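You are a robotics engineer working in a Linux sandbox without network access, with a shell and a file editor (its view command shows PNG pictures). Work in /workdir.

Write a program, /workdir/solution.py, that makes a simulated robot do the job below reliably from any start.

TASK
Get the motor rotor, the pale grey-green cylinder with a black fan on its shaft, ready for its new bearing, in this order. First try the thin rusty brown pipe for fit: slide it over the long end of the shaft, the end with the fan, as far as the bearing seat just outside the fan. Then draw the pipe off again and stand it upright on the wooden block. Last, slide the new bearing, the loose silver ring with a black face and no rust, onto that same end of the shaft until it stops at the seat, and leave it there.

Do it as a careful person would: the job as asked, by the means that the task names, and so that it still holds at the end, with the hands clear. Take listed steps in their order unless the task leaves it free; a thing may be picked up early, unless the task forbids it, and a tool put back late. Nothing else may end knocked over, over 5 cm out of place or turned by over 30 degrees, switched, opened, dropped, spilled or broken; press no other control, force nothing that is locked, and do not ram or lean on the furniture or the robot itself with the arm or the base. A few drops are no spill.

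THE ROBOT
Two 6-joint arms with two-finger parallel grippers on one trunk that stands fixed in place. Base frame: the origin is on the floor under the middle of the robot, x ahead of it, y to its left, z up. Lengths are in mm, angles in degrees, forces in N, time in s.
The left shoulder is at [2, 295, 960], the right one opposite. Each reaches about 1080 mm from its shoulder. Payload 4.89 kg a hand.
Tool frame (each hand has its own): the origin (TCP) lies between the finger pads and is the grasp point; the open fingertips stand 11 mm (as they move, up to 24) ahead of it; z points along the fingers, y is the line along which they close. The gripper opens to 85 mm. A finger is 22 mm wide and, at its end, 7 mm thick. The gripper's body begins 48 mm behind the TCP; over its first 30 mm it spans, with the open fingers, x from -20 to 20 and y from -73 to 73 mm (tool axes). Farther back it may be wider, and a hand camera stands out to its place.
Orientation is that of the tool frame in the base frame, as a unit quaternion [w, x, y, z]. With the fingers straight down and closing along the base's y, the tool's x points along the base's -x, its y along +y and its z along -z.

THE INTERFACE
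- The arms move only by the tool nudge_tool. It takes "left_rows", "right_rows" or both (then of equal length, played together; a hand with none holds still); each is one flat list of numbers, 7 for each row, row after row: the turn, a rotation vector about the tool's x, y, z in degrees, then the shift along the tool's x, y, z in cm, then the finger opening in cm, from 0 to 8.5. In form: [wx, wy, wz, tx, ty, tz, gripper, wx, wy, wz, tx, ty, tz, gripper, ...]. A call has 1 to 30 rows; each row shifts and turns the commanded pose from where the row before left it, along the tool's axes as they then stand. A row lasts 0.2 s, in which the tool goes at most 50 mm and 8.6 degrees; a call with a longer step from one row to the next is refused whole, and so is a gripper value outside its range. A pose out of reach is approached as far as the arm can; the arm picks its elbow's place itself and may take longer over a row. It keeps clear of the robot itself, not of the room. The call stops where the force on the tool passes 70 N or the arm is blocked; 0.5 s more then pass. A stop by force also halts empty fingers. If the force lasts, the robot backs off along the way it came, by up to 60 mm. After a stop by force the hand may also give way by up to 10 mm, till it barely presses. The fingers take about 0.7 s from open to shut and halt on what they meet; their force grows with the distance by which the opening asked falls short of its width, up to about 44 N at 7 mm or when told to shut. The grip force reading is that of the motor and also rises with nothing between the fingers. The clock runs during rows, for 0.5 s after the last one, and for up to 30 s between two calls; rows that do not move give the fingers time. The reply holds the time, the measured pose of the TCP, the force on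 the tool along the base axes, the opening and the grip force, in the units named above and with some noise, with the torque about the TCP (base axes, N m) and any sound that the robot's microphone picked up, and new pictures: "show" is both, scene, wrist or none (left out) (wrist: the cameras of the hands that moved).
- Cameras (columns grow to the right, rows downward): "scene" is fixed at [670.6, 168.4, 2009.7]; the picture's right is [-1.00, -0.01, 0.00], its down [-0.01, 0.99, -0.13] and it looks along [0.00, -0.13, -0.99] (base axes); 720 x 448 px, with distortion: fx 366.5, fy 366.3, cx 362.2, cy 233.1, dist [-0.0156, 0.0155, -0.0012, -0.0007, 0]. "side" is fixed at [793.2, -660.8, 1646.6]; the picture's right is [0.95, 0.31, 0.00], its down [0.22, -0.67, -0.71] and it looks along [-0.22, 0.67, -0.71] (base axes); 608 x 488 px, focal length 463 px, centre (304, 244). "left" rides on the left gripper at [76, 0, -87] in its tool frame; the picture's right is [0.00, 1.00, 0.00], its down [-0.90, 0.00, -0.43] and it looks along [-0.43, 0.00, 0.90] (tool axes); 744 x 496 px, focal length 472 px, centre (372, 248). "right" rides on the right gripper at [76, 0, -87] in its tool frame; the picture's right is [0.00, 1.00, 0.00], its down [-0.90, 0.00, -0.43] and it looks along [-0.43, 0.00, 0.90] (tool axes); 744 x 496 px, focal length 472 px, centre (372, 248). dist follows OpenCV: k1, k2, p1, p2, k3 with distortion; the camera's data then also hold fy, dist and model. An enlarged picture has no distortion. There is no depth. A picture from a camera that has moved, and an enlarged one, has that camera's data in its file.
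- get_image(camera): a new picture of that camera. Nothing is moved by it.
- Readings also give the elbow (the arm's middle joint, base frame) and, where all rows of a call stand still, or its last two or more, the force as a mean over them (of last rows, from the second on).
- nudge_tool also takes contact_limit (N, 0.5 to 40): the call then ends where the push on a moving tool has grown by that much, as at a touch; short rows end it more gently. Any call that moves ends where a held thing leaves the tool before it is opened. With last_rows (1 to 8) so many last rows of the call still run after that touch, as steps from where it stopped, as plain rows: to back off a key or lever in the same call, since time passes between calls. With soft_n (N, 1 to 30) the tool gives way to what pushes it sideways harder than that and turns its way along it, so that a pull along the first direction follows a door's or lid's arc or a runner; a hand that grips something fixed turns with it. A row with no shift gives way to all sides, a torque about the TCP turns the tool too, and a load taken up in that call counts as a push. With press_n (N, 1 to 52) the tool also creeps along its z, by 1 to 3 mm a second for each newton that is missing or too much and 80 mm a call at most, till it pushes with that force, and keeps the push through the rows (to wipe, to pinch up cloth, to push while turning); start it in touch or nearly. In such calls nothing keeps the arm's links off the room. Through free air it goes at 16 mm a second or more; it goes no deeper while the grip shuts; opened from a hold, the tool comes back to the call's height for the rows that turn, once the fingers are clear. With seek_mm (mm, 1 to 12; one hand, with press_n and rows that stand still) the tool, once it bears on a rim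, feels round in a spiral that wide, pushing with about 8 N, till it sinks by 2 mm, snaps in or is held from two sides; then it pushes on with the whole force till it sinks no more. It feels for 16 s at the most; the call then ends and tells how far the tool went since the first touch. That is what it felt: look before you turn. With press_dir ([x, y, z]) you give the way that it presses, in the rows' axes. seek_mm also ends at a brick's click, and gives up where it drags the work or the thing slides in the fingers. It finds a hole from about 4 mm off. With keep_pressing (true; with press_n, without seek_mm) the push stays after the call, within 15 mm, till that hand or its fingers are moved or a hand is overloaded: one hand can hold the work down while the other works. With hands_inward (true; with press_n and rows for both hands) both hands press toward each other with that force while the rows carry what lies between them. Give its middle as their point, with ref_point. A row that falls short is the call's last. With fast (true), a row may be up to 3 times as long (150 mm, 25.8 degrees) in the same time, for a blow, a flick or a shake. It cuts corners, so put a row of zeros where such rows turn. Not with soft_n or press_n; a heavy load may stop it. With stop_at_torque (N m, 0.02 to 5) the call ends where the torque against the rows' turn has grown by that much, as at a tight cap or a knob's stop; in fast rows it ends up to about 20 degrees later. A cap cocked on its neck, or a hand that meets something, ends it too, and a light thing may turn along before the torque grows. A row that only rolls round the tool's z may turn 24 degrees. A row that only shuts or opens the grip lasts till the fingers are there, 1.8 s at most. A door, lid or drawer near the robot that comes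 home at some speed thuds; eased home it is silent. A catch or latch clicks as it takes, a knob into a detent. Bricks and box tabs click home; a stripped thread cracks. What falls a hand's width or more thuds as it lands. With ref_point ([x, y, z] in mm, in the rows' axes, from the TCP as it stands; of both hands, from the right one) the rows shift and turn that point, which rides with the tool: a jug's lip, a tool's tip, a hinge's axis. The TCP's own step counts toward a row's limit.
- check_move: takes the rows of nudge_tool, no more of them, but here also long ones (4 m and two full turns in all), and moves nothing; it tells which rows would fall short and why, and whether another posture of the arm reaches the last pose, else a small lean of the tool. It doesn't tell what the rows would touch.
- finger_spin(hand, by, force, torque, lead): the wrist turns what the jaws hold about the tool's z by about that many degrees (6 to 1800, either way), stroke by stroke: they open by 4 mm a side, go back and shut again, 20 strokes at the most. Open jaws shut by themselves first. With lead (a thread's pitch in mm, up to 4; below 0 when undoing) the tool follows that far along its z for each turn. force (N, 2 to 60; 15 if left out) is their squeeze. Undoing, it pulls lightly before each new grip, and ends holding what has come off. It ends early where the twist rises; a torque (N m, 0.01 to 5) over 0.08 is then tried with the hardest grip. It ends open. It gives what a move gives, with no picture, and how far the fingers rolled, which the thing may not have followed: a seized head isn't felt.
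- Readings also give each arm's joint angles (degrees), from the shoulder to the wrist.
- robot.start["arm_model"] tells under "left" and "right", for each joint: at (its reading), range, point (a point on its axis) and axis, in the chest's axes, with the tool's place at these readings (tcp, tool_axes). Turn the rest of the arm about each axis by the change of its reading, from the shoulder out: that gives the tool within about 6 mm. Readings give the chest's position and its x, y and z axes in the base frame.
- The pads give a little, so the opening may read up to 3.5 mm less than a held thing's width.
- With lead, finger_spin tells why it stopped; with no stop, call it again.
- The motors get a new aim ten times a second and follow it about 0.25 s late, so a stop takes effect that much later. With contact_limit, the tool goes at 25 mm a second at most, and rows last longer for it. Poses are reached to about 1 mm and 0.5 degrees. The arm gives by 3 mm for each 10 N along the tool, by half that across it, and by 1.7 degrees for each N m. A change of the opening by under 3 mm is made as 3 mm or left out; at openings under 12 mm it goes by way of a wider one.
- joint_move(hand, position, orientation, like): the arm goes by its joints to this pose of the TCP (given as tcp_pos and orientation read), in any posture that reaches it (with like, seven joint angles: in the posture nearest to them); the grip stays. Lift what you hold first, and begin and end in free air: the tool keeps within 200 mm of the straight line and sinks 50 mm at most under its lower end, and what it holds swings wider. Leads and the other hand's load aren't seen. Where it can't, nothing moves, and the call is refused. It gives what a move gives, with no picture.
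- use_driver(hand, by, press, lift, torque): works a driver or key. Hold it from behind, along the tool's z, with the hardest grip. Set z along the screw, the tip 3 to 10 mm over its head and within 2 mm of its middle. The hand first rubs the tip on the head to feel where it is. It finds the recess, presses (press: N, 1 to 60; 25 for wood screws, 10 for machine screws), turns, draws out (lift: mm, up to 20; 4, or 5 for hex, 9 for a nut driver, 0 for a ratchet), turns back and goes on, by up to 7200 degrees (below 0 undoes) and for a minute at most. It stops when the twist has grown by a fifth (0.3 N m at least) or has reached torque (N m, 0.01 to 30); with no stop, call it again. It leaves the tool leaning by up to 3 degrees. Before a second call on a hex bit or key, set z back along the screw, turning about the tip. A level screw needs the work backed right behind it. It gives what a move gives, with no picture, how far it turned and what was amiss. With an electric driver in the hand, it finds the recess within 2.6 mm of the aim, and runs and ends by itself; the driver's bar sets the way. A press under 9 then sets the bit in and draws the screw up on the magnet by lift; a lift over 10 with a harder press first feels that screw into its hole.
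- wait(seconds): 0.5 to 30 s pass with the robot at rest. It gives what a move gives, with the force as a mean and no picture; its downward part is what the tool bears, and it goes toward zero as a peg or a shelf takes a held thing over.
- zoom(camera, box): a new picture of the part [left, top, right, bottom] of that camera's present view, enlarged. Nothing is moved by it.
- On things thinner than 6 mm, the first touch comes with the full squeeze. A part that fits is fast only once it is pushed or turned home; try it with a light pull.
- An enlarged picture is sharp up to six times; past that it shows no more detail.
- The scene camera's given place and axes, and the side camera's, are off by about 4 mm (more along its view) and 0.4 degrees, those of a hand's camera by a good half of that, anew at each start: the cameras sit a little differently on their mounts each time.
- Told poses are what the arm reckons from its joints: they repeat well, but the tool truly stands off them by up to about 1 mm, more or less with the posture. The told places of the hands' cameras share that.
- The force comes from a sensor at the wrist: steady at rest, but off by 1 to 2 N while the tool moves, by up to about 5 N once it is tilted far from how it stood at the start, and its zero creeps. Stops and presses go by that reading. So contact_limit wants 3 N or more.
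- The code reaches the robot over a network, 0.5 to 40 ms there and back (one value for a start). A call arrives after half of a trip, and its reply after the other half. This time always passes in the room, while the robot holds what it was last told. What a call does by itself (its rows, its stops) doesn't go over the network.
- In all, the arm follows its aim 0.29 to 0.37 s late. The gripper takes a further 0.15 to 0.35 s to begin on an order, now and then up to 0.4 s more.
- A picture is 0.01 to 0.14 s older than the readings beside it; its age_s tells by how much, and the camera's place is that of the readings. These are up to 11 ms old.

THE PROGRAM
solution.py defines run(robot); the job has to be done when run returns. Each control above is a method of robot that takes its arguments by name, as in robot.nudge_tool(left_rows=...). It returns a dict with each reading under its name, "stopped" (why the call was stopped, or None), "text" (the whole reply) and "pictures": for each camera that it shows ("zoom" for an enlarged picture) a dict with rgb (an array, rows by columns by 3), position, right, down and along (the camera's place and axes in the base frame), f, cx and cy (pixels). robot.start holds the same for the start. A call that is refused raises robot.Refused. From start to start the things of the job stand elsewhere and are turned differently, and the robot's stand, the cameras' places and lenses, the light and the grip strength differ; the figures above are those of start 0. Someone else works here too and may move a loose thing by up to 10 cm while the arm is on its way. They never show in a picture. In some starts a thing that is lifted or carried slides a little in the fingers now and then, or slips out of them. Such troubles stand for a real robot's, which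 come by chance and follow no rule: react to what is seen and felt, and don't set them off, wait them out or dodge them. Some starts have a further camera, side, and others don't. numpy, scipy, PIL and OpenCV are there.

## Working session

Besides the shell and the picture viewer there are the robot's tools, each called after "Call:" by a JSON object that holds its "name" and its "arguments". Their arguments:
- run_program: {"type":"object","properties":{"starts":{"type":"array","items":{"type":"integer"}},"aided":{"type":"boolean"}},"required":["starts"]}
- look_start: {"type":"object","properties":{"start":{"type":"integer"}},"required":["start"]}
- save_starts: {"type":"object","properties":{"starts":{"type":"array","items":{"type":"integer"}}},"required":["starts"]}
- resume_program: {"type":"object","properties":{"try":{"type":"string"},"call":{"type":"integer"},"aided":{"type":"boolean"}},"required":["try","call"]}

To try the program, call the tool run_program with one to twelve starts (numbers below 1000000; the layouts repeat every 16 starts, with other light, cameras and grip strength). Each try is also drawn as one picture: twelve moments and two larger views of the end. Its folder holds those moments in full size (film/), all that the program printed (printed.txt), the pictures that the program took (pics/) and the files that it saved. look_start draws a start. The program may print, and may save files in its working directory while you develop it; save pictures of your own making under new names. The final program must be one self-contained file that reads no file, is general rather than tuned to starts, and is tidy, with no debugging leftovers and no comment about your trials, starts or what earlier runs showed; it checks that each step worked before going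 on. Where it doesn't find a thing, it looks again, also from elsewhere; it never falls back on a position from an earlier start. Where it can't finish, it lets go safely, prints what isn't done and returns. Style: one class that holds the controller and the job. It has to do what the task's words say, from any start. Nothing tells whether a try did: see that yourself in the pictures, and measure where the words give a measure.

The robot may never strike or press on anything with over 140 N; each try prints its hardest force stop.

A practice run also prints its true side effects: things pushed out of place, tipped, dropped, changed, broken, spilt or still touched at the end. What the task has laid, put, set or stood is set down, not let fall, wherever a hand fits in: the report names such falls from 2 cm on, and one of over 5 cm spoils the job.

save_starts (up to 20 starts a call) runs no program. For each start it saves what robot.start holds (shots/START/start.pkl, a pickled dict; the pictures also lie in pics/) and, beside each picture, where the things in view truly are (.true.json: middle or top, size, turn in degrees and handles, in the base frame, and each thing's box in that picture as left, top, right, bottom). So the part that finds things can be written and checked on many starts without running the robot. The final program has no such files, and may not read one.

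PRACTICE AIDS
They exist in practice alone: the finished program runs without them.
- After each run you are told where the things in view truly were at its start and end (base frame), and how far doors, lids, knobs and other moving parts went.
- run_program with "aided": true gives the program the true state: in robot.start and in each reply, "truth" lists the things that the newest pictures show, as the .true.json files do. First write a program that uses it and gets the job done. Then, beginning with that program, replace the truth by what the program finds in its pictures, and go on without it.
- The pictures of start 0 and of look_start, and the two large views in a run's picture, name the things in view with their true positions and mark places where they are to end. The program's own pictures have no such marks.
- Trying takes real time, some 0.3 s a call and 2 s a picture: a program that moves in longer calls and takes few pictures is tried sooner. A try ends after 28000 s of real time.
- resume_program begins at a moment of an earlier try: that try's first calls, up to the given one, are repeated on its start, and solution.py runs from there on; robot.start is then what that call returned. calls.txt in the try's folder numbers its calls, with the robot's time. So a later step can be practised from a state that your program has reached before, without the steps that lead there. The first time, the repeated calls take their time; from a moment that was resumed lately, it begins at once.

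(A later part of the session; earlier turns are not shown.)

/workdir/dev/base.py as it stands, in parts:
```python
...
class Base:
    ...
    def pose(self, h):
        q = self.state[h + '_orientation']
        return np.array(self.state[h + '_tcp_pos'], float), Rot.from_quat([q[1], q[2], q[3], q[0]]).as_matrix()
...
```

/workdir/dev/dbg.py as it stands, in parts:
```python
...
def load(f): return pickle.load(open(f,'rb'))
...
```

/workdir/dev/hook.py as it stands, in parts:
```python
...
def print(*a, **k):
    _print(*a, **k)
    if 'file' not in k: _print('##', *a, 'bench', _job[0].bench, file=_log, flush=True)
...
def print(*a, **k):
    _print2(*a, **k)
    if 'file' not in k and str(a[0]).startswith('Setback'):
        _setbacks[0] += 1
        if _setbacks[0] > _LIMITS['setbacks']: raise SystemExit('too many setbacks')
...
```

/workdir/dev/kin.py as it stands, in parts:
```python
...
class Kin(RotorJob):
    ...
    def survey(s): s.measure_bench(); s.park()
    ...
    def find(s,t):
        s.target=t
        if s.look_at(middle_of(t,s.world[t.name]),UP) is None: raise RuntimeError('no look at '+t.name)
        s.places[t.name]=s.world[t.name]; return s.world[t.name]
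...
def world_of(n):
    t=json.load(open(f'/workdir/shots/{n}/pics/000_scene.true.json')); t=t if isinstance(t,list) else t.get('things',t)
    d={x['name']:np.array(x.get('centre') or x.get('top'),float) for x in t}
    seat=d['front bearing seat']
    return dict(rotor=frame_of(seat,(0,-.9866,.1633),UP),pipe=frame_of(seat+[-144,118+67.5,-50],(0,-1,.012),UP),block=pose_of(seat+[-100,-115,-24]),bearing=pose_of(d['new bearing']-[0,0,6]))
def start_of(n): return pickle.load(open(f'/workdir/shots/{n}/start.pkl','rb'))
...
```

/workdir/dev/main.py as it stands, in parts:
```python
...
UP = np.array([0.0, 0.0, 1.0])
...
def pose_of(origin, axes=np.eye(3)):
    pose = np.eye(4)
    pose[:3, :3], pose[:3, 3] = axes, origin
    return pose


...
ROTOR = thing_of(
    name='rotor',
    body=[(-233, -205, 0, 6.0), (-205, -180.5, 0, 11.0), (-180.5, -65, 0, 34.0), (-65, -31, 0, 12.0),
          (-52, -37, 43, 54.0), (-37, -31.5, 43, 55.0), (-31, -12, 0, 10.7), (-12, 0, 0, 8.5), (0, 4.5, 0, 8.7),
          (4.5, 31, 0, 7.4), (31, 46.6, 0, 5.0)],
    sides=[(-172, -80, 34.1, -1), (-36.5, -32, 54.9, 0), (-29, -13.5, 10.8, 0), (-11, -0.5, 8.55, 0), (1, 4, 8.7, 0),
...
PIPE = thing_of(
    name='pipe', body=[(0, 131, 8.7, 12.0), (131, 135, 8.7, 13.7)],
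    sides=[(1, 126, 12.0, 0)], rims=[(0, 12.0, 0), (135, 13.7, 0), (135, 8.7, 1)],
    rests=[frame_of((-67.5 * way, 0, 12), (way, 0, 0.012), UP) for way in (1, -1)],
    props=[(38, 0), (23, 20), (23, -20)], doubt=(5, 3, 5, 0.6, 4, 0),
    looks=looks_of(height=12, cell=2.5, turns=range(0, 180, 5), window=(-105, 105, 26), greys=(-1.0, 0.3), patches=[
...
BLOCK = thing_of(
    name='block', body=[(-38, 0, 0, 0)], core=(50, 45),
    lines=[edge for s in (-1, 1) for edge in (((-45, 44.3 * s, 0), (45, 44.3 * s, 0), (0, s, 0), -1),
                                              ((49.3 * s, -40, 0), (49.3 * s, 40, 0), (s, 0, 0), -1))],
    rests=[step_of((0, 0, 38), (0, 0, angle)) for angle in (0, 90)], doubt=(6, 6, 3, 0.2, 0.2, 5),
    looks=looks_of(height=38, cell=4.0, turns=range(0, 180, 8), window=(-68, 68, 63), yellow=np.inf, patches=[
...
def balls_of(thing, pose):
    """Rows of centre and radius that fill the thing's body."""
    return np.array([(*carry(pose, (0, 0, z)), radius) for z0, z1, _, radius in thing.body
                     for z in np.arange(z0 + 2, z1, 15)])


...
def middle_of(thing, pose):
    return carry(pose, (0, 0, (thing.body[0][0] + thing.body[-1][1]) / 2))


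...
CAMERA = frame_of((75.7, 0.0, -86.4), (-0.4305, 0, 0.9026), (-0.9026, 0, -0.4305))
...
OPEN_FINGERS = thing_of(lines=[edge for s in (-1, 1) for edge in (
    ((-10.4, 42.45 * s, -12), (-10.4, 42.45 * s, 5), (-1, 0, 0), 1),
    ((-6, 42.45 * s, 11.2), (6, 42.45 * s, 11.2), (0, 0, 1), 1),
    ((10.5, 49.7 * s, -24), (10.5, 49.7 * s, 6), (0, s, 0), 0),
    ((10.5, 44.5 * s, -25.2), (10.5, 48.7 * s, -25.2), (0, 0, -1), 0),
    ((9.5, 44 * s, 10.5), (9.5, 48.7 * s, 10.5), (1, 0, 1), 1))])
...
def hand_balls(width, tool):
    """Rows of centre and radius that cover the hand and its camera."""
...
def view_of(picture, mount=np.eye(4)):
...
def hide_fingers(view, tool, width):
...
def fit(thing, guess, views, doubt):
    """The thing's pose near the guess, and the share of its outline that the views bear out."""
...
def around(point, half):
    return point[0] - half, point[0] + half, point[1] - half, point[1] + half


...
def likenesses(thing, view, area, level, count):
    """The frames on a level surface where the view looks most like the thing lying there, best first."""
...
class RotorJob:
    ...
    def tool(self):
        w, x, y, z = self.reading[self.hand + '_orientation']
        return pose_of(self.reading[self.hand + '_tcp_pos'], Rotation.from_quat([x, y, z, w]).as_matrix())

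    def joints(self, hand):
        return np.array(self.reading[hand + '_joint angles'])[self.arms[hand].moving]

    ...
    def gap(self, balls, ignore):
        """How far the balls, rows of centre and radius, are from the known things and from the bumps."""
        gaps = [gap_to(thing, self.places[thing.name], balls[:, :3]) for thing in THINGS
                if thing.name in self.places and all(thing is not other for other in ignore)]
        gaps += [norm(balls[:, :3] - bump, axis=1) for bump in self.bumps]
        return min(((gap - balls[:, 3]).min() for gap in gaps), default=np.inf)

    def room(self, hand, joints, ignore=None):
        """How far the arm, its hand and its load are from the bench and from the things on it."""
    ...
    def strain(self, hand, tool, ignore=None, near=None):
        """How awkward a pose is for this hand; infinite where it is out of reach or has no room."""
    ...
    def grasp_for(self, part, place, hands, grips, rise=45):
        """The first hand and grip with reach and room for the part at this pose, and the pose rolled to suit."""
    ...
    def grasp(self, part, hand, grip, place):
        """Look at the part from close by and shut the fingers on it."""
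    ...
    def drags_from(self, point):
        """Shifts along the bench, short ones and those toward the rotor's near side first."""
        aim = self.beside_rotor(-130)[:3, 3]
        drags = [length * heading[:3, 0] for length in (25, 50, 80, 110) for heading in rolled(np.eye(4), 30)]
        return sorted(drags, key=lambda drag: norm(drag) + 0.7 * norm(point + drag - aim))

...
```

View /tmp/a.png

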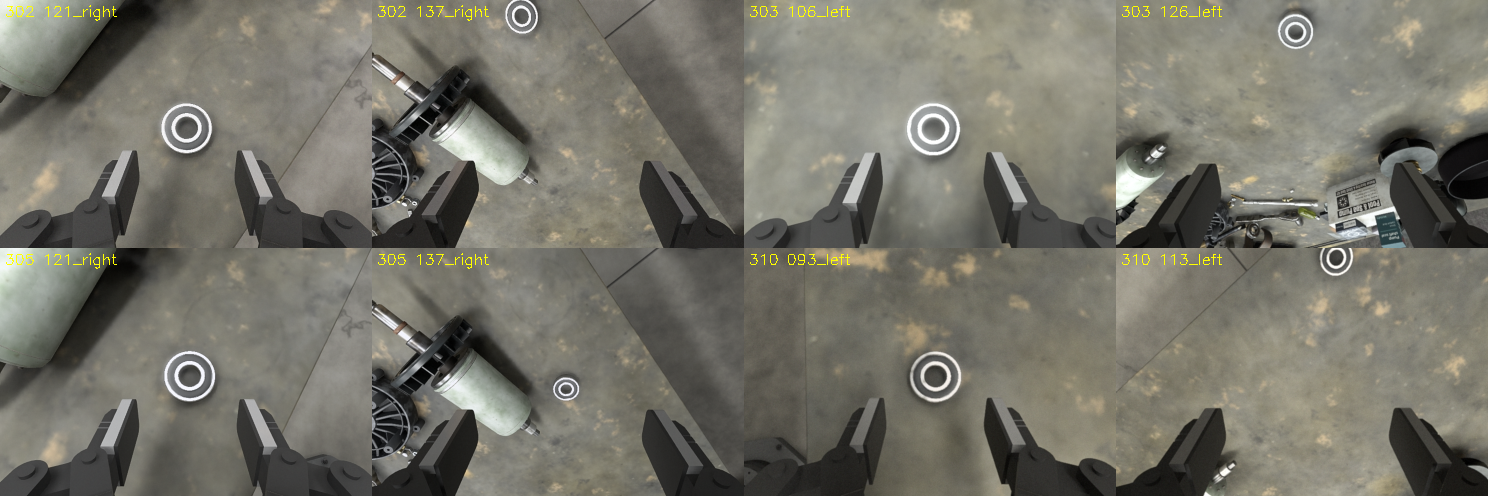

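Call:
{"name": "run_program", "arguments": {"starts": [312,313,314,315,316,317,318,319,320,321,322,323]}}

```text
start 312: the program ran to its end; ended at 346 s after 166 calls; force stops 0; side effects: none; picture: runs/030_start312/film.png
truly, at the start (base frame, mm): steel drift pipe middle [746.0, -117.0, 873.0], turned 0.0 degrees; front bearing seat top [890.0, -235.0, 922.0], turned -90.0 degrees; hardwood block top [790.0, -350.0, 898.0], turned -90.0 degrees; new bearing middle [784.0, 487.0, 866.0], turned 144.0 degrees; hardwood block middle [790.0, -350.0, 879.0], turned -90.0 degrees
truly, at the end (base frame, mm): steel drift pipe middle [782.0, -353.0, 965.0], turned -38.0 degrees; front bearing seat top [890.0, -235.0, 922.0], turned -90.0 degrees; hardwood block top [790.0, -350.0, 898.0], turned -90.0 degrees; new bearing middle [890.0, -241.0, 923.0], turned 164.0 degrees
truly, parts that move: upper puller jaw turns from -6 (shut) to 28 (open) degrees: 21 at the start, 21 to 21 on the way, 21 at the end; front puller jaw turns from -6 (shut) to 28 (open) degrees: -0.3 at the start, -0.3 to -0.3 on the way, -0.3 at the end; puller spindle slides from -60 (shut) to 2 (open) mm: 0 at the start, 0 to 0 on the way, 0 at the end; rear puller jaw turns from -6 (shut) to 28 (open) degrees: -0 at the start, -0 to -0 on the way, -0 at the end; puller screw turns from -14400 (shut) to 480 (open) degrees: -0 at the start, -0 to -0 on the way, -0 at the end; new bearing inner race turns from 0 (shut) to 360 (open) degrees: 0 at the start, -0.9 to 0.3 on the way, -0.6 at the end; worn bearing inner race turns from 0 (shut) to 360 (open) degrees: 0 at the start, 0 to 0 on the way, 0 at the end
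Done: surveying the bench.
Done: trying the pipe on the shaft.
Done: standing the pipe on the block.
Setback: the fingers did not get round the bearing.
Done: sliding the bearing to its seat.
Done: seeing that the pipe still stands.

start 313: the program ran to its end; ended at 284 s after 134 calls; force stops 0; side effects: none; picture: runs/030_start313/film.png
truly, at the start (base frame, mm): steel drift pipe middle [696.0, -67.0, 873.0], turned 0.0 degrees; front bearing seat top [840.0, -185.0, 922.0], turned -90.0 degrees; hardwood block top [740.0, -300.0, 898.0], turned -90.0 degrees; new bearing middle [698.0, 314.0, 866.0], turned -1.0 degrees; hardwood block middle [740.0, -300.0, 879.0], turned -90.0 degrees
truly, at the end (base frame, mm): steel drift pipe middle [730.0, -303.0, 965.0], turned 114.0 degrees; front bearing seat top [840.0, -185.0, 922.0], turned -90.0 degrees; hardwood block top [740.0, -300.0, 898.0], turned -90.0 degrees; new bearing middle [840.0, -192.0, 922.0], turned -11.0 degrees
truly, parts that move: upper puller jaw turns from -6 (shut) to 28 (open) degrees: 21 at the start, 21 to 21 on the way, 21 at the end; front puller jaw turns from -6 (shut) to 28 (open) degrees: -0.3 at the start, -0.3 to -0.3 on the way, -0.3 at the end; new bearing inner race turns from 0 (shut) to 360 (open) degrees: 0 at the start, 0 to 3.2 on the way, 3.2 at the end
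Done: surveying the bench.
Done: trying the pipe on the shaft.
Done: standing the pipe on the block.
Done: sliding the bearing to its seat.
Done: seeing that the pipe still stands.

start 314: the program ran to its end; ended at 289 s after 134 calls; force stops 0; side effects: none; picture: runs/030_start314/film.png
truly, at the start (base frame, mm): steel drift pipe middle [696.0, -17.0, 873.0], turned 0.0 degrees; front bearing seat top [840.0, -135.0, 922.0], turned -90.0 degrees; hardwood block top [740.0, -250.0, 898.0], turned -90.0 degrees; new bearing middle [702.0, 365.0, 866.0], turned -58.0 degrees
truly, at the end (base frame, mm): steel drift pipe middle [732.0, -251.0, 965.0], turned 114.0 degrees; front bearing seat top [840.0, -135.0, 922.0], turned -90.0 degrees; hardwood block top [740.0, -250.0, 898.0], turned -90.0 degrees; new bearing middle [840.0, -141.0, 923.0], turned -157.0 degrees
truly, parts that move: upper puller jaw turns from -6 (shut) to 28 (open) degrees: 21 at the start, 21 to 21 on the way, 21 at the end; front puller jaw turns from -6 (shut) to 28 (open) degrees: -0.3 at the start, -0.3 to -0.3 on the way, -0.3 at the end; puller spindle slides from -60 (shut) to 2 (open) mm: 0 at the start, 0 to 0 on the way, 0 at the end; new bearing inner race turns from 0 (shut) to 360 (open) degrees: 0 at the start, -0.1 to 0 on the way, -0.1 at the end
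Done: surveying the bench.
Done: trying the pipe on the shaft.
Done: standing the pipe on the block.
Done: sliding the bearing to its seat.
Done: seeing that the pipe still stands.

start 315: the program ran to its end; ended at 285 s after 134 calls; force stops 0; side effects: none; picture: runs/030_start315/film.png
truly, at the start (base frame, mm): steel drift pipe middle [696.0, -67.0, 873.0], turned 0.0 degrees; front bearing seat top [840.0, -185.0, 922.0], turned -90.0 degrees; hardwood block top [740.0, -300.0, 898.0], turned -90.0 degrees; new bearing middle [866.0, 291.0, 866.0], turned 74.0 degrees; hardwood block middle [740.0, -300.0, 879.0], turned -90.0 degrees
truly, at the end (base frame, mm): steel drift pipe middle [731.0, -301.0, 965.0], turned 114.0 degrees; front bearing seat top [840.0, -185.0, 922.0], turned -90.0 degrees; hardwood block top [740.0, -300.0, 898.0], turned -90.0 degrees; new bearing middle [840.0, -191.0, 923.0], turned 1.0 degrees
truly, parts that move: upper puller jaw turns from -6 (shut) to 28 (open) degrees: 21 at the start, 21 to 21 on the way, 21 at the end; front puller jaw turns from -6 (shut) to 28 (open) degrees: -0.3 at the start, -0.3 to -0.3 on the way, -0.3 at the end; new bearing inner race turns from 0 (shut) to 360 (open) degrees: 0 at the start, 0 to 0 on the way, -0 at the end; puller spindle slides from -60 (shut) to 2 (open) mm: 0 at the start, 0 to 0 on the way, 0 at the end; rear puller jaw turns from -6 (shut) to 28 (open) degrees: -0 at the start, -0 to -0 on the way, -0 at the end; shaft seal box lid turns from 0 (shut) to 150 (open) degrees: -0 at the start, -0 to -0 on the way, -0 at the end; repair kit box lid turns from 0 (shut) to 150 (open) degrees: -0 at the start, -0 to -0 on the way, -0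 at the end; bearing box lid turns from 0 (shut) to 150 (open) degrees: -0 at the start, -0 to -0 on the way, -0 at the end
Done: surveying the bench.
Done: trying the pipe on the shaft.
Done: standing the pipe on the block.
Done: sliding the bearing to its seat.
Done: seeing that the pipe still stands.

start 316: the program ran to its end; ended at 496 s after 255 calls; force stops 0; side effects: none; picture: runs/030_start316/film.png
truly, at the start (base frame, mm): steel drift pipe middle [696.0, -117.0, 873.0], turned 0.0 degrees; front bearing seat top [840.0, -235.0, 922.0], turned -90.0 degrees; hardwood block top [740.0, -350.0, 898.0], turned -90.0 degrees; new bearing middle [830.0, 326.0, 866.0], turned -57.0 degrees; hardwood block middle [740.0, -350.0, 879.0], turned -90.0 degrees
truly, at the end (base frame, mm): steel drift pipe middle [731.0, -350.0, 965.0], turned -37.0 degrees; front bearing seat top [840.0, -235.0, 922.0], turned -90.0 degrees; hardwood block top [740.0, -350.0, 898.0], turned -90.0 degrees; new bearing middle [840.0, -242.0, 922.0], turned -172.0 degrees
truly, parts that move: upper puller jaw turns from -6 (shut) to 28 (open) degrees: 21 at the start, 21 to 21 on the way, 21 at the end; front puller jaw turns from -6 (shut) to 28 (open) degrees: -0.3 at the start, -0.3 to -0.3 on the way, -0.3 at the end; puller spindle slides from -60 (shut) to 2 (open) mm: 0 at the start, 0 to 0 on the way, 0 at the end; puller screw turns from -14400 (shut) to 480 (open) degrees: -0 at the start, -0 to -0 on the way, -0 at the end; new bearing inner race turns from 0 (shut) to 360 (open) degrees: 0 at the start, -0.6 to 1.3 on the way, 1.3 at the end; shaft seal box lid turns from 0 (shut) to 150 (open) degrees: -0 at the start, -0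 to -0 on the way, -0 at the end; repair kit box lid turns from 0 (shut) to 150 (open) degrees: -0 at the start, -0 to -0 on the way, -0 at the end; bearing box lid turns from 0 (shut) to 150 (open) degrees: -0 at the start, -0 to -0 on the way, -0 at the end
Done: surveying the bench.
Done: trying the pipe on the shaft.
Done: standing the pipe on the block.
Setback: the bearing has left the fingers.
Setback: the bearing has left the fingers.
Setback: the bearing has left the fingers.
Done: sliding the bearing to its seat.
Done: seeing that the pipe still stands.

start 317: the program ran to its end; ended at 406 s after 186 calls; force stops 0; side effects: none; picture: runs/030_start317/film.png
truly, at the start (base frame, mm): steel drift pipe middle [696.0, -67.0, 873.0], turned 0.0 degrees; front bearing seat top [840.0, -185.0, 922.0], turned -90.0 degrees; hardwood block top [740.0, -300.0, 898.0], turned -90.0 degrees; new bearing middle [784.0, 430.0, 866.0], turned -27.0 degrees
truly, at the end (base frame, mm): steel drift pipe middle [731.0, -300.0, 965.0], turned 114.0 degrees; front bearing seat top [840.0, -185.0, 922.0], turned -90.0 degrees; hardwood block top [740.0, -300.0, 898.0], turned -90.0 degrees; new bearing middle [840.0, -192.0, 922.0], turned 160.0 degrees
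truly, parts that move: upper puller jaw turns from -6 (shut) to 28 (open) degrees: 21 at the start, 21 to 21 on the way, 21 at the end; front puller jaw turns from -6 (shut) to 28 (open) degrees: -0.3 at the start, -0.3 to -0.3 on the way, -0.3 at the end; puller spindle slides from -60 (shut) to 2 (open) mm: 0 at the start, 0 to 0 on the way, 0 at the end; rear puller jaw turns from -6 (shut) to 28 (open) degrees: -0 at the start, -0 to -0 on the way, -0 at the end; new bearing inner race turns from 0 (shut) to 360 (open) degrees: 0 at the start, -0.6 to 0.9 on the way, 0.9 at the end; repair kit box lid turns from 0 (shut) to 150 (open) degrees: -0 at the start, -0 to -0 on the way, -0 at the end; bearing box lid turns from 0 (shut) to 150 (open) degrees: -0 at the start, -0 to -0 on the way, -0 at the end; puller screw turns from -14400 (shut) to 480 (open) degrees: -0 at the start, -0 to -0 on the way, -0 at the end
Done: surveying the bench.
Done: trying the pipe on the shaft.
Done: standing the pipe on the block.
Setback: the bearing has left the fingers.
Setback: the fingers did not get round the bearing.
Done: sliding the bearing to its seat.
Done: seeing that the pipe still stands.

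start 318: the program ran to its end; ended at 910 s after 390 calls; force stops 0; side effects: none; picture: runs/030_start318/film.png
truly, at the start (base frame, mm): steel drift pipe middle [696.0, -67.0, 873.0], turned 0.0 degrees; front bearing seat top [840.0, -185.0, 922.0], turned -90.0 degrees; hardwood block top [740.0, -300.0, 898.0], turned -90.0 degrees; new bearing middle [942.0, 399.0, 866.0], turned 159.0 degrees
truly, at the end (base frame, mm): steel drift pipe middle [733.0, -299.0, 965.0], turned -179.0 degrees; front bearing seat top [837.0, -185.0, 922.0], turned -91.0 degrees; hardwood block top [740.0, -300.0, 898.0], turned -90.0 degrees; new bearing middle [836.0, -191.0, 923.0], turned 40.0 degrees
truly, parts that move: upper puller jaw turns from -6 (shut) to 28 (open) degrees: 21 at the start, 21 to 21 on the way, 21 at the end; front puller jaw turns from -6 (shut) to 28 (open) degrees: -0.3 at the start, -0.3 to -0.3 on the way, -0.3 at the end; puller spindle slides from -60 (shut) to 2 (open) mm: 0 at the start, 0 to 0 on the way, 0 at the end; puller screw turns from -14400 (shut) to 480 (open) degrees: -0 at the start, -0 to -0 on the way, -0 at the end; rear puller jaw turns from -6 (shut) to 28 (open) degrees: -0 at the start, -0 to -0 on the way, -0 at the end; new bearing inner race turns from 0 (shut) to 360 (open) degrees: 0 at the start, -0.9 to 0.7 on the way, 0.7 at the end; shaft seal box lid turns from 0 (shut) to 150 (open) degrees: -0 at the start, -0 to -0 on the way, -0 at the end; repair kit box lid turns from 0 (shut) to 150 (open) degrees: -0 at the start, -0 to -0 on the way, -0 at the end
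Done: surveying the bench.
Setback: the pipe has left the fingers.
Setback: the pipe has left the fingers.
Setback: the pipe is out of reach.
Setback: the pipe is not seen where it should be.
Setback: the pipe has left the fingers.
Done: trying the pipe on the shaft.
Done: standing the pipe on the block.
Done: sliding the bearing to its seat.
Done: seeing that the pipe still stands.

start 319: the program ran to its end; ended at 362 s after 163 calls; force stops 0; side effects: none; picture: runs/030_start319/film.png
truly, at the start (base frame, mm): steel drift pipe middle [696.0, -67.0, 873.0], turned 0.0 degrees; front bearing seat top [840.0, -185.0, 922.0], turned -90.0 degrees; hardwood block top [740.0, -300.0, 898.0], turned -90.0 degrees; new bearing middle [896.0, 281.0, 866.0], turned -46.0 degrees
truly, at the end (base frame, mm): steel drift pipe middle [731.0, -301.0, 965.0], turned 113.0 degrees; front bearing seat top [840.0, -185.0, 922.0], turned -90.0 degrees; hardwood block top [740.0, -300.0, 898.0], turned -90.0 degrees; new bearing middle [840.0, -191.0, 923.0], turned -168.0 degrees
truly, parts that move: upper puller jaw turns from -6 (shut) to 28 (open) degrees: 21 at the start, 21 to 21 on the way, 21 at the end; front puller jaw turns from -6 (shut) to 28 (open) degrees: -0.3 at the start, -0.3 to -0.3 on the way, -0.3 at the end; puller spindle slides from -60 (shut) to 2 (open) mm: 0 at the start, 0 to 0 on the way, 0 at the end; new bearing inner race turns from 0 (shut) to 360 (open) degrees: 0 at the start, -1 to 0 on the way, -0.9 at the end; puller screw turns from -14400 (shut) to 480 (open) degrees: -0 at the start, -0 to -0 on the way, -0 at the end; shaft seal box lid turns from 0 (shut) to 150 (open) degrees: -0 at the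 start, -0 to -0 on the way, -0 at the end; repair kit box lid turns from 0 (shut) to 150 (open) degrees: -0 at the start, -0 to -0 on the way, -0 at the end; bearing box lid turns from 0 (shut) to 150 (open) degrees: -0 at the start, -0 to -0 on the way, -0 at the end
Done: surveying the bench.
Done: trying the pipe on the shaft.
Done: standing the pipe on the block.
Setback: the bearing has left the fingers.
Done: sliding the bearing to its seat.
Done: seeing that the pipe still stands.

start 320: the program ran to its end; ended at 292 s after 135 calls; force stops 0; side effects: none; picture: runs/030_start320/film.png
truly, at the start (base frame, mm): steel drift pipe middle [696.0, -67.0, 873.0], turned 0.0 degrees; front bearing seat top [840.0, -185.0, 922.0], turned -90.0 degrees; hardwood block top [740.0, -300.0, 898.0], turned -90.0 degrees; new bearing middle [799.0, 443.0, 866.0], turned -59.0 degrees; hardwood block middle [740.0, -300.0, 879.0], turned -90.0 degrees
truly, at the end (base frame, mm): steel drift pipe middle [731.0, -301.0, 965.0], turned 113.0 degrees; front bearing seat top [840.0, -185.0, 922.0], turned -90.0 degrees; hardwood block top [740.0, -300.0, 898.0], turned -90.0 degrees; new bearing middle [840.0, -192.0, 922.0], turned -139.0 degrees
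truly, parts that move: upper puller jaw turns from -6 (shut) to 28 (open) degrees: 21 at the start, 21 to 21 on the way, 21 at the end; front puller jaw turns from -6 (shut) to 28 (open) degrees: -0.3 at the start, -0.3 to -0.3 on the way, -0.3 at the end; puller spindle slides from -60 (shut) to 2 (open) mm: 0 at the start, 0 to 0 on the way, 0 at the end; puller screw turns from -14400 (shut) to 480 (open) degrees: -0 at the start, -0 to -0 on the way, -0 at the end; new bearing inner race turns from 0 (shut) to 360 (open) degrees: 0 at the start, 0 to 2.4 on the way, 2.3 at the end; shaft seal box lid turns from 0 (shut) to 150 (open) degrees: -0 at the start, -0 to -0 on the way, -0 at the end; bearing box lid turns from 0 (shut) to 150 (open) degrees: -0 at the start, -0 to -0 on the way, -0 at the end
Done: surveying the bench.
Done: trying the pipe on the shaft.
Done: standing the pipe on the block.
Done: sliding the bearing to its seat.
Done: seeing that the pipe still stands.

start 321: the program ran to its end; ended at 296 s after 134 calls; force stops 0; side effects: none; picture: runs/030_start321/film.png
truly, at the start (base frame, mm): steel drift pipe middle [646.0, -67.0, 873.0], turned 0.0 degrees; front bearing seat top [790.0, -185.0, 922.0], turned -90.0 degrees; hardwood block top [690.0, -300.0, 898.0], turned -90.0 degrees; new bearing middle [896.0, 423.0, 866.0], turned 111.0 degrees
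truly, at the end (base frame, mm): steel drift pipe middle [684.0, -300.0, 965.0], turned 114.0 degrees; front bearing seat top [790.0, -185.0, 922.0], turned -90.0 degrees; hardwood block top [690.0, -300.0, 898.0], turned -90.0 degrees; new bearing middle [790.0, -191.0, 923.0], turned 7.0 degrees
truly, parts that move: upper puller jaw turns from -6 (shut) to 28 (open) degrees: 21 at the start, 21 to 21 on the way, 21 at the end; front puller jaw turns from -6 (shut) to 28 (open) degrees: -0.3 at the start, -0.3 to -0.3 on the way, -0.3 at the end; puller spindle slides from -60 (shut) to 2 (open) mm: 0 at the start, 0 to 0 on the way, 0 at the end; puller screw turns from -14400 (shut) to 480 (open) degrees: -0 at the start, -0 to -0 on the way, -0 at the end; new bearing inner race turns from 0 (shut) to 360 (open) degrees: 0 at the start, 0 to 3.1 on the way, 3.1 at the end; shaft seal box lid turns from 0 (shut) to 150 (open) degrees: -0 at the start, -0 to -0 on the way, -0 at the end; repair kit box lid turns from 0 (shut) to 150 (open) degrees: -0 at the start, -0 to -0 on the way, -0 at the end; bearing box lid turns from 0 (shut) to 150 (open) degrees: -0 at the start, -0 to -0 on the way, -0 at the end
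Done: surveying the bench.
Done: trying the pipe on the shaft.
Done: standing the pipe on the block.
Done: sliding the bearing to its seat.
Done: seeing that the pipe still stands.

start 322: the program ran to its end; ended at 332 s after 151 calls; force stops 0; side effects: none; picture: runs/030_start322/film.png
truly, at the start (base frame, mm): steel drift pipe middle [646.0, -67.0, 873.0], turned 0.0 degrees; front bearing seat top [790.0, -185.0, 922.0], turned -90.0 degrees; hardwood block top [690.0, -300.0, 898.0], turned -90.0 degrees; new bearing middle [754.0, 488.0, 866.0], turned 88.0 degrees; hardwood block middle [690.0, -300.0, 879.0], turned -90.0 degrees; motor rotor middle [790.0, -95.0, 907.0], turned -90.0 degrees
truly, at the end (base frame, mm): steel drift pipe middle [681.0, -300.0, 965.0], turned 115.0 degrees; front bearing seat top [790.0, -185.0, 922.0], turned -90.0 degrees; hardwood block top [690.0, -300.0, 898.0], turned -90.0 degrees; new bearing middle [790.0, -192.0, 923.0], turned 1.0 degrees
truly, parts that move: upper puller jaw turns from -6 (shut) to 28 (open) degrees: 21 at the start, 21 to 21 on the way, 21 at the end; front puller jaw turns from -6 (shut) to 28 (open) degrees: -0.3 at the start, -0.3 to -0.3 on the way, -0.3 at the end; puller screw turns from -14400 (shut) to 480 (open) degrees: -0 at the start, -0 to -0 on the way, -0 at the end; puller spindle slides from -60 (shut) to 2 (open) mm: 0 at the start, 0 to 0 on the way, 0 at the end; new bearing inner race turns from 0 (shut) to 360 (open) degrees: 0 at the start, -0.4 to 0.3 on the way, -0.1 at the end; bearing box lid turns from 0 (shut) to 150 (open) degrees: -0 at the start, -0 to -0 on the way, -0 at the end
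Done: surveying the bench.
Done: trying the pipe on the shaft.
Done: standing the pipe on the block.
Setback: the fingers did not get round the bearing.
Done: sliding the bearing to its seat.
Done: seeing that the pipe still stands.

start 323: the program ran to its end; ended at 290 s after 134 calls; force stops 0; side effects: none; picture: runs/030_start323/film.png
truly, at the start (base frame, mm): steel drift pipe middle [696.0, -67.0, 873.0], turned 0.0 degrees; front bearing seat top [840.0, -185.0, 922.0], turned -90.0 degrees; hardwood block top [740.0, -300.0, 898.0], turned -90.0 degrees; new bearing middle [926.0, 313.0, 866.0], turned -89.0 degrees
truly, at the end (base frame, mm): steel drift pipe middle [732.0, -303.0, 965.0], turned 112.0 degrees; front bearing seat top [840.0, -185.0, 922.0], turned -90.0 degrees; hardwood block top [740.0, -300.0, 898.0], turned -90.0 degrees; new bearing middle [840.0, -192.0, 922.0], turned -177.0 degrees
truly, parts that move: upper puller jaw turns from -6 (shut) to 28 (open) degrees: 21 at the start, 21 to 21 on the way, 21 at the end; front puller jaw turns from -6 (shut) to 28 (open) degrees: -0.3 at the start, -0.3 to -0.3 on the way, -0.3 at the end; puller spindle slides from -60 (shut) to 2 (open) mm: 0 at the start, 0 to 0 on the way, 0 at the end; puller screw turns from -14400 (shut) to 480 (open) degrees: -0 at the start, -0 to -0 on the way, -0 at the end; new bearing inner race turns from 0 (shut) to 360 (open) degrees: 0 at the start, -1.2 to 0.2 on the way, -1.1 at the end; repair kit box lid turns from 0 (shut) to 150 (open) degrees: -0 at the start, -0 to -0 on the way, -0 at the end; bearing box lid turns from 0 (shut) to 150 (open) degrees: -0 at the start, -0 to -0 on the way, -0 at the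 end; shaft seal box lid turns from 0 (shut) to 150 (open) degrees: -0 at the start, -0 to -0 on the way, -0 at the end
Done: surveying the bench.
Done: trying the pipe on the shaft.
Done: standing the pipe on the block.
Done: sliding the bearing to its seat.
Done: seeing that the pipe still stands.
```

```bash
cd /workdir; export OMP_NUM_THREADS=1; python3 dev/chk.py 030; cmp solution.py dev/main.py && cmp solution.py runs/030_start318/solution.py && echo identical; grep -n -E "open\(|pickle|truth|import " solution.py; cat runs/029_start*/printed.txt runs/030_start*/printed.txt | sort | uniq -c; grep -l "left the fingers" runs/029_start*/printed.txt runs/030_start*/printed.txt | wc -l
```

```text
312 mouth-seat [  1.7  -0.4 -11. ] support 0.75
313 mouth-seat [ -0.2  -1.  -11.3] support 0.85
314 mouth-seat [  1.9  -0.6 -11.5] support 0.72
315 mouth-seat [ -0.5  -0.2 -11. ] support 0.83
316 mouth-seat [-0.5 -1.3  1.4] support 0.73
317 mouth-seat [  0.7  -0.9 -10.3] support 0.79
318 mouth-seat [ -1.8   0.9 -10.9] support 0.81
319 mouth-seat [ -0.3  -1.2 -10. ] support 0.73
320 mouth-seat [  0.   -0.8 -11.3] support 0.73
321 mouth-seat [  1.2   1.1 -10.5] support 0.84
322 mouth-seat [  0.5   0.9 -10. ] support 0.69
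323 mouth-seat [ -0.3   1.8 -10.4] support 0.61
identical
9:from itertools import product
10:from types import SimpleNamespace
12:import cv2
13:import numpy as np
14:from numpy.linalg import inv, norm
15:from scipy.spatial.distance import cdist
16:from scipy.spatial.transform import Rotation
     24 Done: seeing that the pipe still stands.
     24 Done: sliding the bearing to its seat.
     24 Done: standing the pipe on the block.
     24 Done: surveying the bench.
     24 Done: trying the pipe on the shaft.
     11 Setback: the bearing has left the fingers.
      8 Setback: the fingers did not get round the bearing.
      5 Setback: the pipe has left the fingers.
      1 Setback: the pipe is not seen where it should be.
      1 Setback: the pipe is out of reach.
9
```

View /workdir/runs/030_start318/film.png

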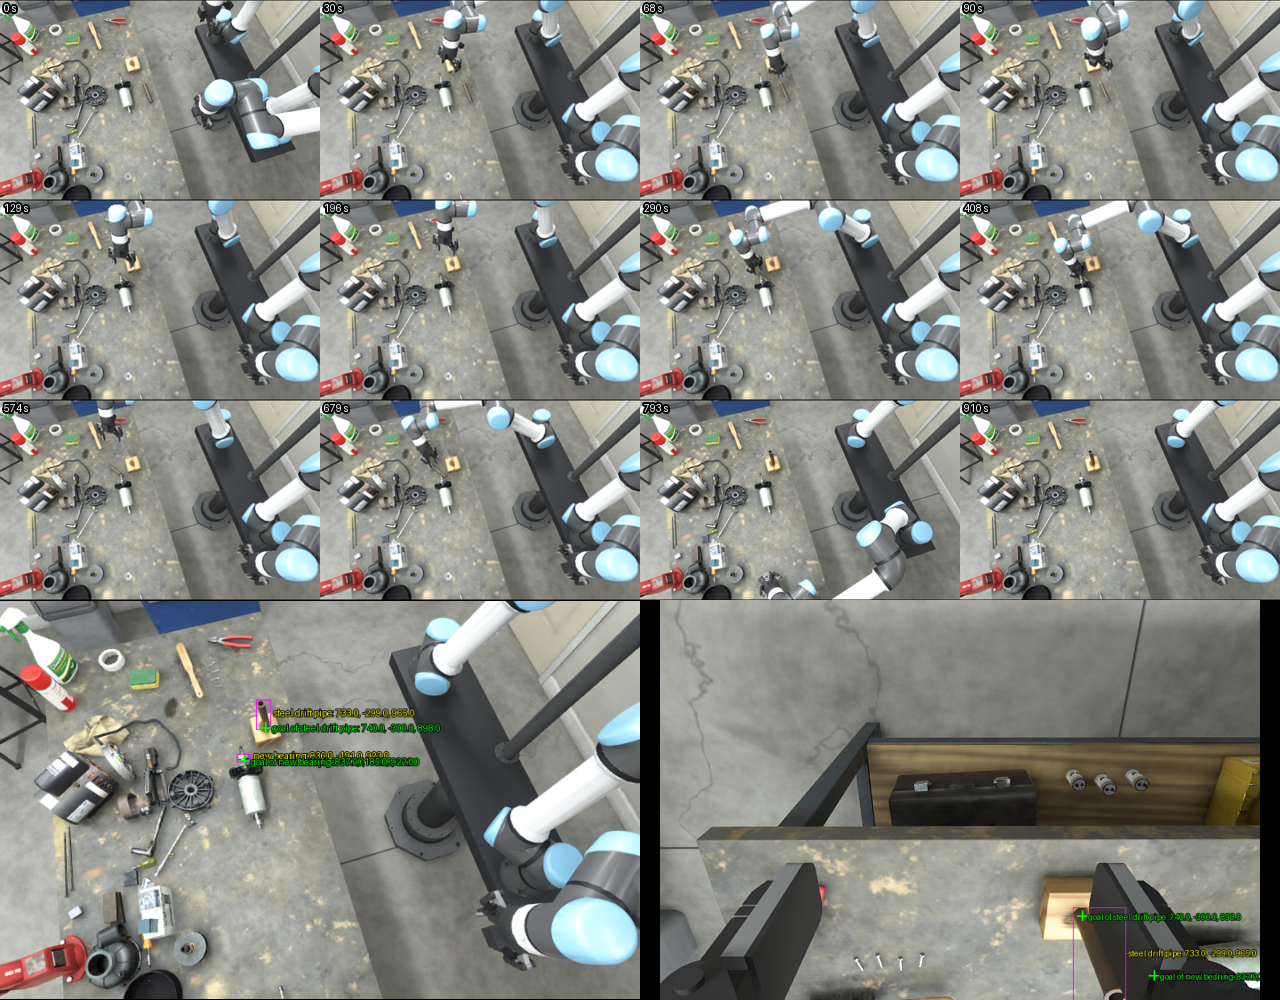

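```bash
cd /workdir; python3 - <<'E'
import glob,cv2,numpy as np
fs=sorted(glob.glob('runs/030_start318/pics/*_right.png')); print(len(fs))
fs=[f for f in fs if 60<int(f.split('/')[-1][:3])<340]; fs=fs[::max(1,len(fs)//30+ (len(fs)%30>0))][:30]
t=[]
for f in fs:
    im=cv2.resize(cv2.imread(f),(248,165),interpolation=cv2.INTER_AREA); cv2.putText(im,f.split('/')[-1][:3],(3,14),0,.5,(0,255,255),1); t.append(im)
while len(t)%6: t.append(t[0]*0)
cv2.imwrite('/tmp/a.png',np.vstack([np.hstack(t[i:i+6]) for i in range(0,len(t),6)]))
E
```

```text
61
```

View /tmp/a.png

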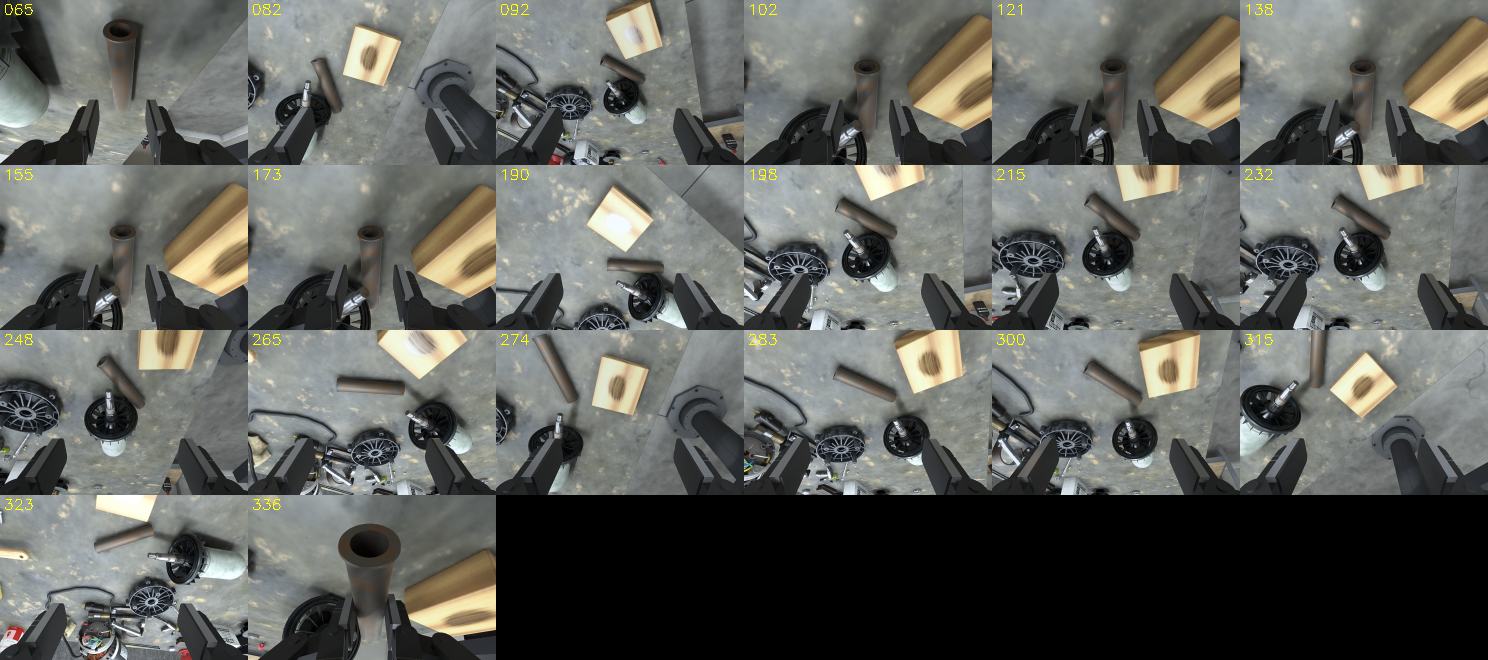

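```bash
cd /workdir/dev; cat > t41.py <<'E'
from kin import *
import main as M, glob
from PIL import Image
run='/workdir/runs/030_start318/pics/'
def pic(f):
    d=json.load(open(f[:-4]+'.json')); d['rgb']=np.array(Image.open(f).convert('RGB')); return d
v0=view_of(pic(run+'000_right.png')); seen,_=fit(OPEN_FINGERS,v0.pose@inv(CAMERA),[v0],(3,3,4,.01,.01,.15)); mount=inv(CAMERA)@inv(seen)@v0.pose
w=world_of(14); seat=w['rotor'][:3,3]*[1,1,0]+[0,0,860]
M.plan_of=__import__('kin')._plan
poses={}
for f in sorted(glob.glob(run+'*_right.png')):
    n=int(f.split('/')[-1][:3])
    if not 80<n<270: continue
    v=view_of(pic(f),mount); tool=v.pose@inv(CAMERA); hide_fingers(v,tool,85 if tool[2,3]>1000 else 38)
    fr=likenesses(PIPE,v,around(seat+[-30,-30,0],120),860,2) if tool[2,3]>1000 else []
    fits=[fit(PIPE,x@r,[v],PIPE.doubt) for x in fr for r in PIPE.rests]
    if fits:
        p,s=max(fits,key=lambda r:r[1]); poses[n]=p; print(n,'tool',tool[:3,3],'pipe',middle_of(PIPE,p)-seat,p[:3,2].round(2).tolist(),'%.2f'%s)
    else: print(n,'tool',tool[:3,3],tool[:3,2].round(2).tolist())
pickle.dump(poses,open('/tmp/p318.pkl','wb'))
E
OMP_NUM_THREADS=1 python3 t41.py; sed -n '95,135p' ../runs/030_start318/calls.txt | tr '\n' ';'
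```

```text
82 tool [ 743.6 -314.1 1108.8] pipe [-27.8 -12.3  12.4] [0.51, -0.86, 0.01] 0.73
87 tool [ 790.8 -170.4 1116.9] pipe [-21.9  -6.6  12.1] [0.74, -0.67, 0.01] 0.26
92 tool [ 744.1 -370.1 1140.1] pipe [-27.4 -12.6  12. ] [0.51, -0.86, 0.01] 0.70
97 tool [ 750.4 -264.6 1082.4] pipe [-28.6 -13.   12.4] [0.5, -0.86, 0.01] 0.78
102 tool [ 844.2 -254.2  945.9] [-0.13, 0.21, -0.97]
116 tool [ 756.9 -269.9 1083.4] pipe [-28.7 -13.7  12.7] [0.51, -0.86, 0.01] 0.70
121 tool [ 842.6 -254.8  946. ] [-0.13, 0.21, -0.97]
133 tool [ 810.3 -288.3 1084.1] pipe [-28. -13.  12.] [0.52, -0.86, 0.01] 0.81
138 tool [ 844.8 -254.6  946.3] [-0.13, 0.2, -0.97]
151 tool [ 822.1 -289.9 1083.4] pipe [-27.5 -13.2  12.6] [0.52, -0.85, 0.01] 0.81
155 tool [ 845.2 -255.2  946.9] [-0.13, 0.21, -0.97]
168 tool [ 808.7 -290.2 1082.7] pipe [-27.1 -13.4  11.8] [0.53, -0.85, 0.01] 0.83
173 tool [ 846.5 -255.1  945.9] [-0.13, 0.2, -0.97]
185 tool [ 761.4 -274.8 1082.8] pipe [-27.1 -14.2  12.6] [0.53, -0.85, 0.02] 0.78
190 tool [ 729.8 -307.1 1109.1] pipe [-26.9 -14.4  12.3] [0.53, -0.84, 0.01] 0.87
194 tool [ 782.3 -163.9 1116.2] pipe [-22.5  -8.6  11.5] [-0.77, 0.63, 0.01] 0.29
198 tool [ 776.6 -280.6 1080.7] pipe [-26.9 -13.8  12.2] [0.53, -0.85, 0.01] 0.76
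203 tool [ 846.3 -253.7  945.9] [-0.13, 0.21, -0.97]
215 tool [ 790.3 -287.9 1083.5] pipe [-27.  -13.7  12. ] [0.53, -0.85, 0.01] 0.77
220 tool [ 847.1 -254.7  946.4] [-0.13, 0.2, -0.97]
232 tool [ 781.5 -284.2 1082.4] pipe [-27.  -13.6  12.3] [0.53, -0.85, 0.01] 0.75
236 tool [ 839.8 -233.2  949.9] [-0.22, 0.11, -0.97]
248 tool [ 810.5 -291.5 1082.5] pipe [-28.5 -13.8  11.8] [0.56, -0.83, 0.01] 0.84
252 tool [ 847.3 -254.1  946.4] [-0.13, 0.2, -0.97]
265 tool [ 795.3 -351.7 1080.2] pipe [  27.3 -109.8   12.6] [0.56, -0.83, 0.01] 0.83
95 216.3 s nudge_tool;96 219.0 s nudge_tool;97 219.8 s nudge_tool;98 221.0 s nudge_tool;99 227.6 s nudge_tool;100 228.8 s nudge_tool;101 232.4 s nudge_tool;102 235.7 s nudge_tool;103 236.8 s wait;104 236.8 s get_image;105 242.8 s zoom;106 249.8 s nudge_tool;107 250.9 s wait;108 250.9 s get_image;109 252.1 s nudge_tool;110 255.1 s nudge_tool;111 257.6 s nudge_tool;112 258.4 s nudge_tool;113 259.8 s nudge_tool;114 266.1 s nudge_tool;115 267.3 s nudge_tool;116 270.7 s nudge_tool;117 274.0 s nudge_tool;118 275.1 s wait;119 275.1 s get_image;120 281.2 s zoom;121 287.3 s nudge_tool;122 288.4 s wait;123 288.4 s get_image;124 289.6 s nudge_tool;125 292.6 s nudge_tool;126 295.2 s nudge_tool;127 296.0 s nudge_tool;128 297.4 s nudge_tool;129 303.7 s nudge_tool;130 304.7 s nudge_tool;131 308.3 s nudge_tool;132 311.8 s nudge_tool;133 312.9 s wait;134 312.9 s get_image;135 318.9 s zoom;
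```

```bash
cd /workdir/dev; cat > t42.py <<'E'
from kin import *
poses=pickle.load(open('/tmp/p318.pkl','rb'))
for key in (97,248):
    w=world_of(14); w['pipe']=poses[key]; seat=w['rotor'][:3,3]*[1,1,0]+[0,0,860]
    job=Kin(start_of(14),w); job.survey(); job.find(BLOCK); job.find(ROTOR); job.find(PIPE); hands=['right','left']
    pinch=job.grasp_for(PIPE,w['pipe'],hands,PIPE.grips+PIPE.pinches,rise=0)
    print(key,pinch[0],[i for i,g in enumerate(PIPE.grips+PIPE.pinches) if g is pinch[1]])
    job.grasp(PIPE,*pinch); tool=job.tool(); arm=job.arms['right']; print(' tool',tool[:3,3]-seat,'room',job.room('right',job.joints('right')))
    for drag in job.drags_from(tool[:3,3]):
        way=[pose_of(drag*s+3*UP)@tool for s in (.4,.7,1)]
        g=[(job.gap(hand_balls(24,p),[PIPE]),job.gap(balls_of(PIPE,p@job.held),[PIPE])) for p in way]
        ok=[job.strain('right',p)<np.inf for p in way]
        if min(min(x) for x in g)>-6: print('  ',drag[:2],np.round(g,1).tolist(),ok,[bool(job.grasp_for(PIPE,pose_of(drag)@tool@job.held,hands,[q])) for q in PIPE.grips])
E
OMP_NUM_THREADS=1 timeout 550 python3 t42.py
```

```text
97 right [6]
 tool [ -2.6 -57.8  28. ] room (np.float64(1.4998885768577566), np.float64(1.184634488201505))
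   [-12.5 -21.7] [[3.5, 7.1], [4.4, 12.1], [1.0, 13.5]] [np.True_, np.True_, False] [False, False]
   [ -0. -25.] [[8.4, 3.6], [12.7, 7.2], [12.7, 10.1]] [np.True_, np.True_, np.True_] [False, False]
   [ 12.5 -21.7] [[12.0, -0.5], [18.5, 0.5], [24.9, -0.4]] [False, False, False] [False, False]
   [ -0. -50.] [[12.7, 8.8], [12.7, 15.0], [12.7, 10.1]] [np.True_, np.True_, np.True_] [False, False]
   [ 25.  -43.3] [[20.7, 0.9], [29.8, 1.6], [37.2, 11.8]] [False, np.True_, np.True_] [False, False]
   [ -0. -80.] [[12.7, 13.2], [12.7, 7.5], [12.7, -3.5]] [np.True_, np.True_, False] [False, False]
   [ 40.  -69.3] [[28.3, 0.4], [40.2, 16.6], [52.1, 35.3]] [False, np.True_, np.True_] [False, False]
   [ 55.  -95.3] [[34.2, 7.3], [50.6, 34.3], [67.5, 35.3]] [np.True_, np.True_, np.True_] [False, False]
248 right [6]
 tool [  0.6 -56.6  28. ] room (np.float64(1.499874514901535), np.float64(3.635317332713127))
   [-21.7 -12.5] [[-0.9, 10.8], [-4.2, 17.4], [-4.4, 12.6]] [False, False, False] [False, False]
   [-12.5 -21.7] [[4.0, 10.1], [4.8, 15.5], [4.9, 14.9]] [np.True_, np.True_, np.True_] [False, False]
   [ -0. -25.] [[9.0, 6.7], [12.9, 10.8], [16.8, 14.2]] [np.True_, np.True_, np.True_] [False, False]
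   [ 21.7 -12.5] [[14.5, -1.3], [19.0, -4.1], [24.1, -5.0]] [False, False, False] [False, False]
   [ 12.5 -21.7] [[13.1, 2.5], [19.1, 4.0], [25.6, 3.5]] [np.True_, np.True_, np.True_] [False, False]
   [ -0. -50.] [[14.5, 12.5], [16.8, 18.0], [16.8, 9.3]] [np.True_, np.True_, np.True_] [False, False]
   [ 25.  -43.3] [[21.2, 4.2], [34.0, 6.1], [40.6, 15.7]] [np.True_, np.True_, np.True_] [False, False]
   [ 40.  -69.3] [[31.8, 4.8], [43.6, 20.3], [56.4, 31.8]] [np.True_, np.True_, np.True_] [False, False]
   [ 55.  -95.3] [[38.0, 11.3], [54.9, 32.3], [71.7, 30.5]] [np.True_, np.True_, np.True_] [False, False]
```

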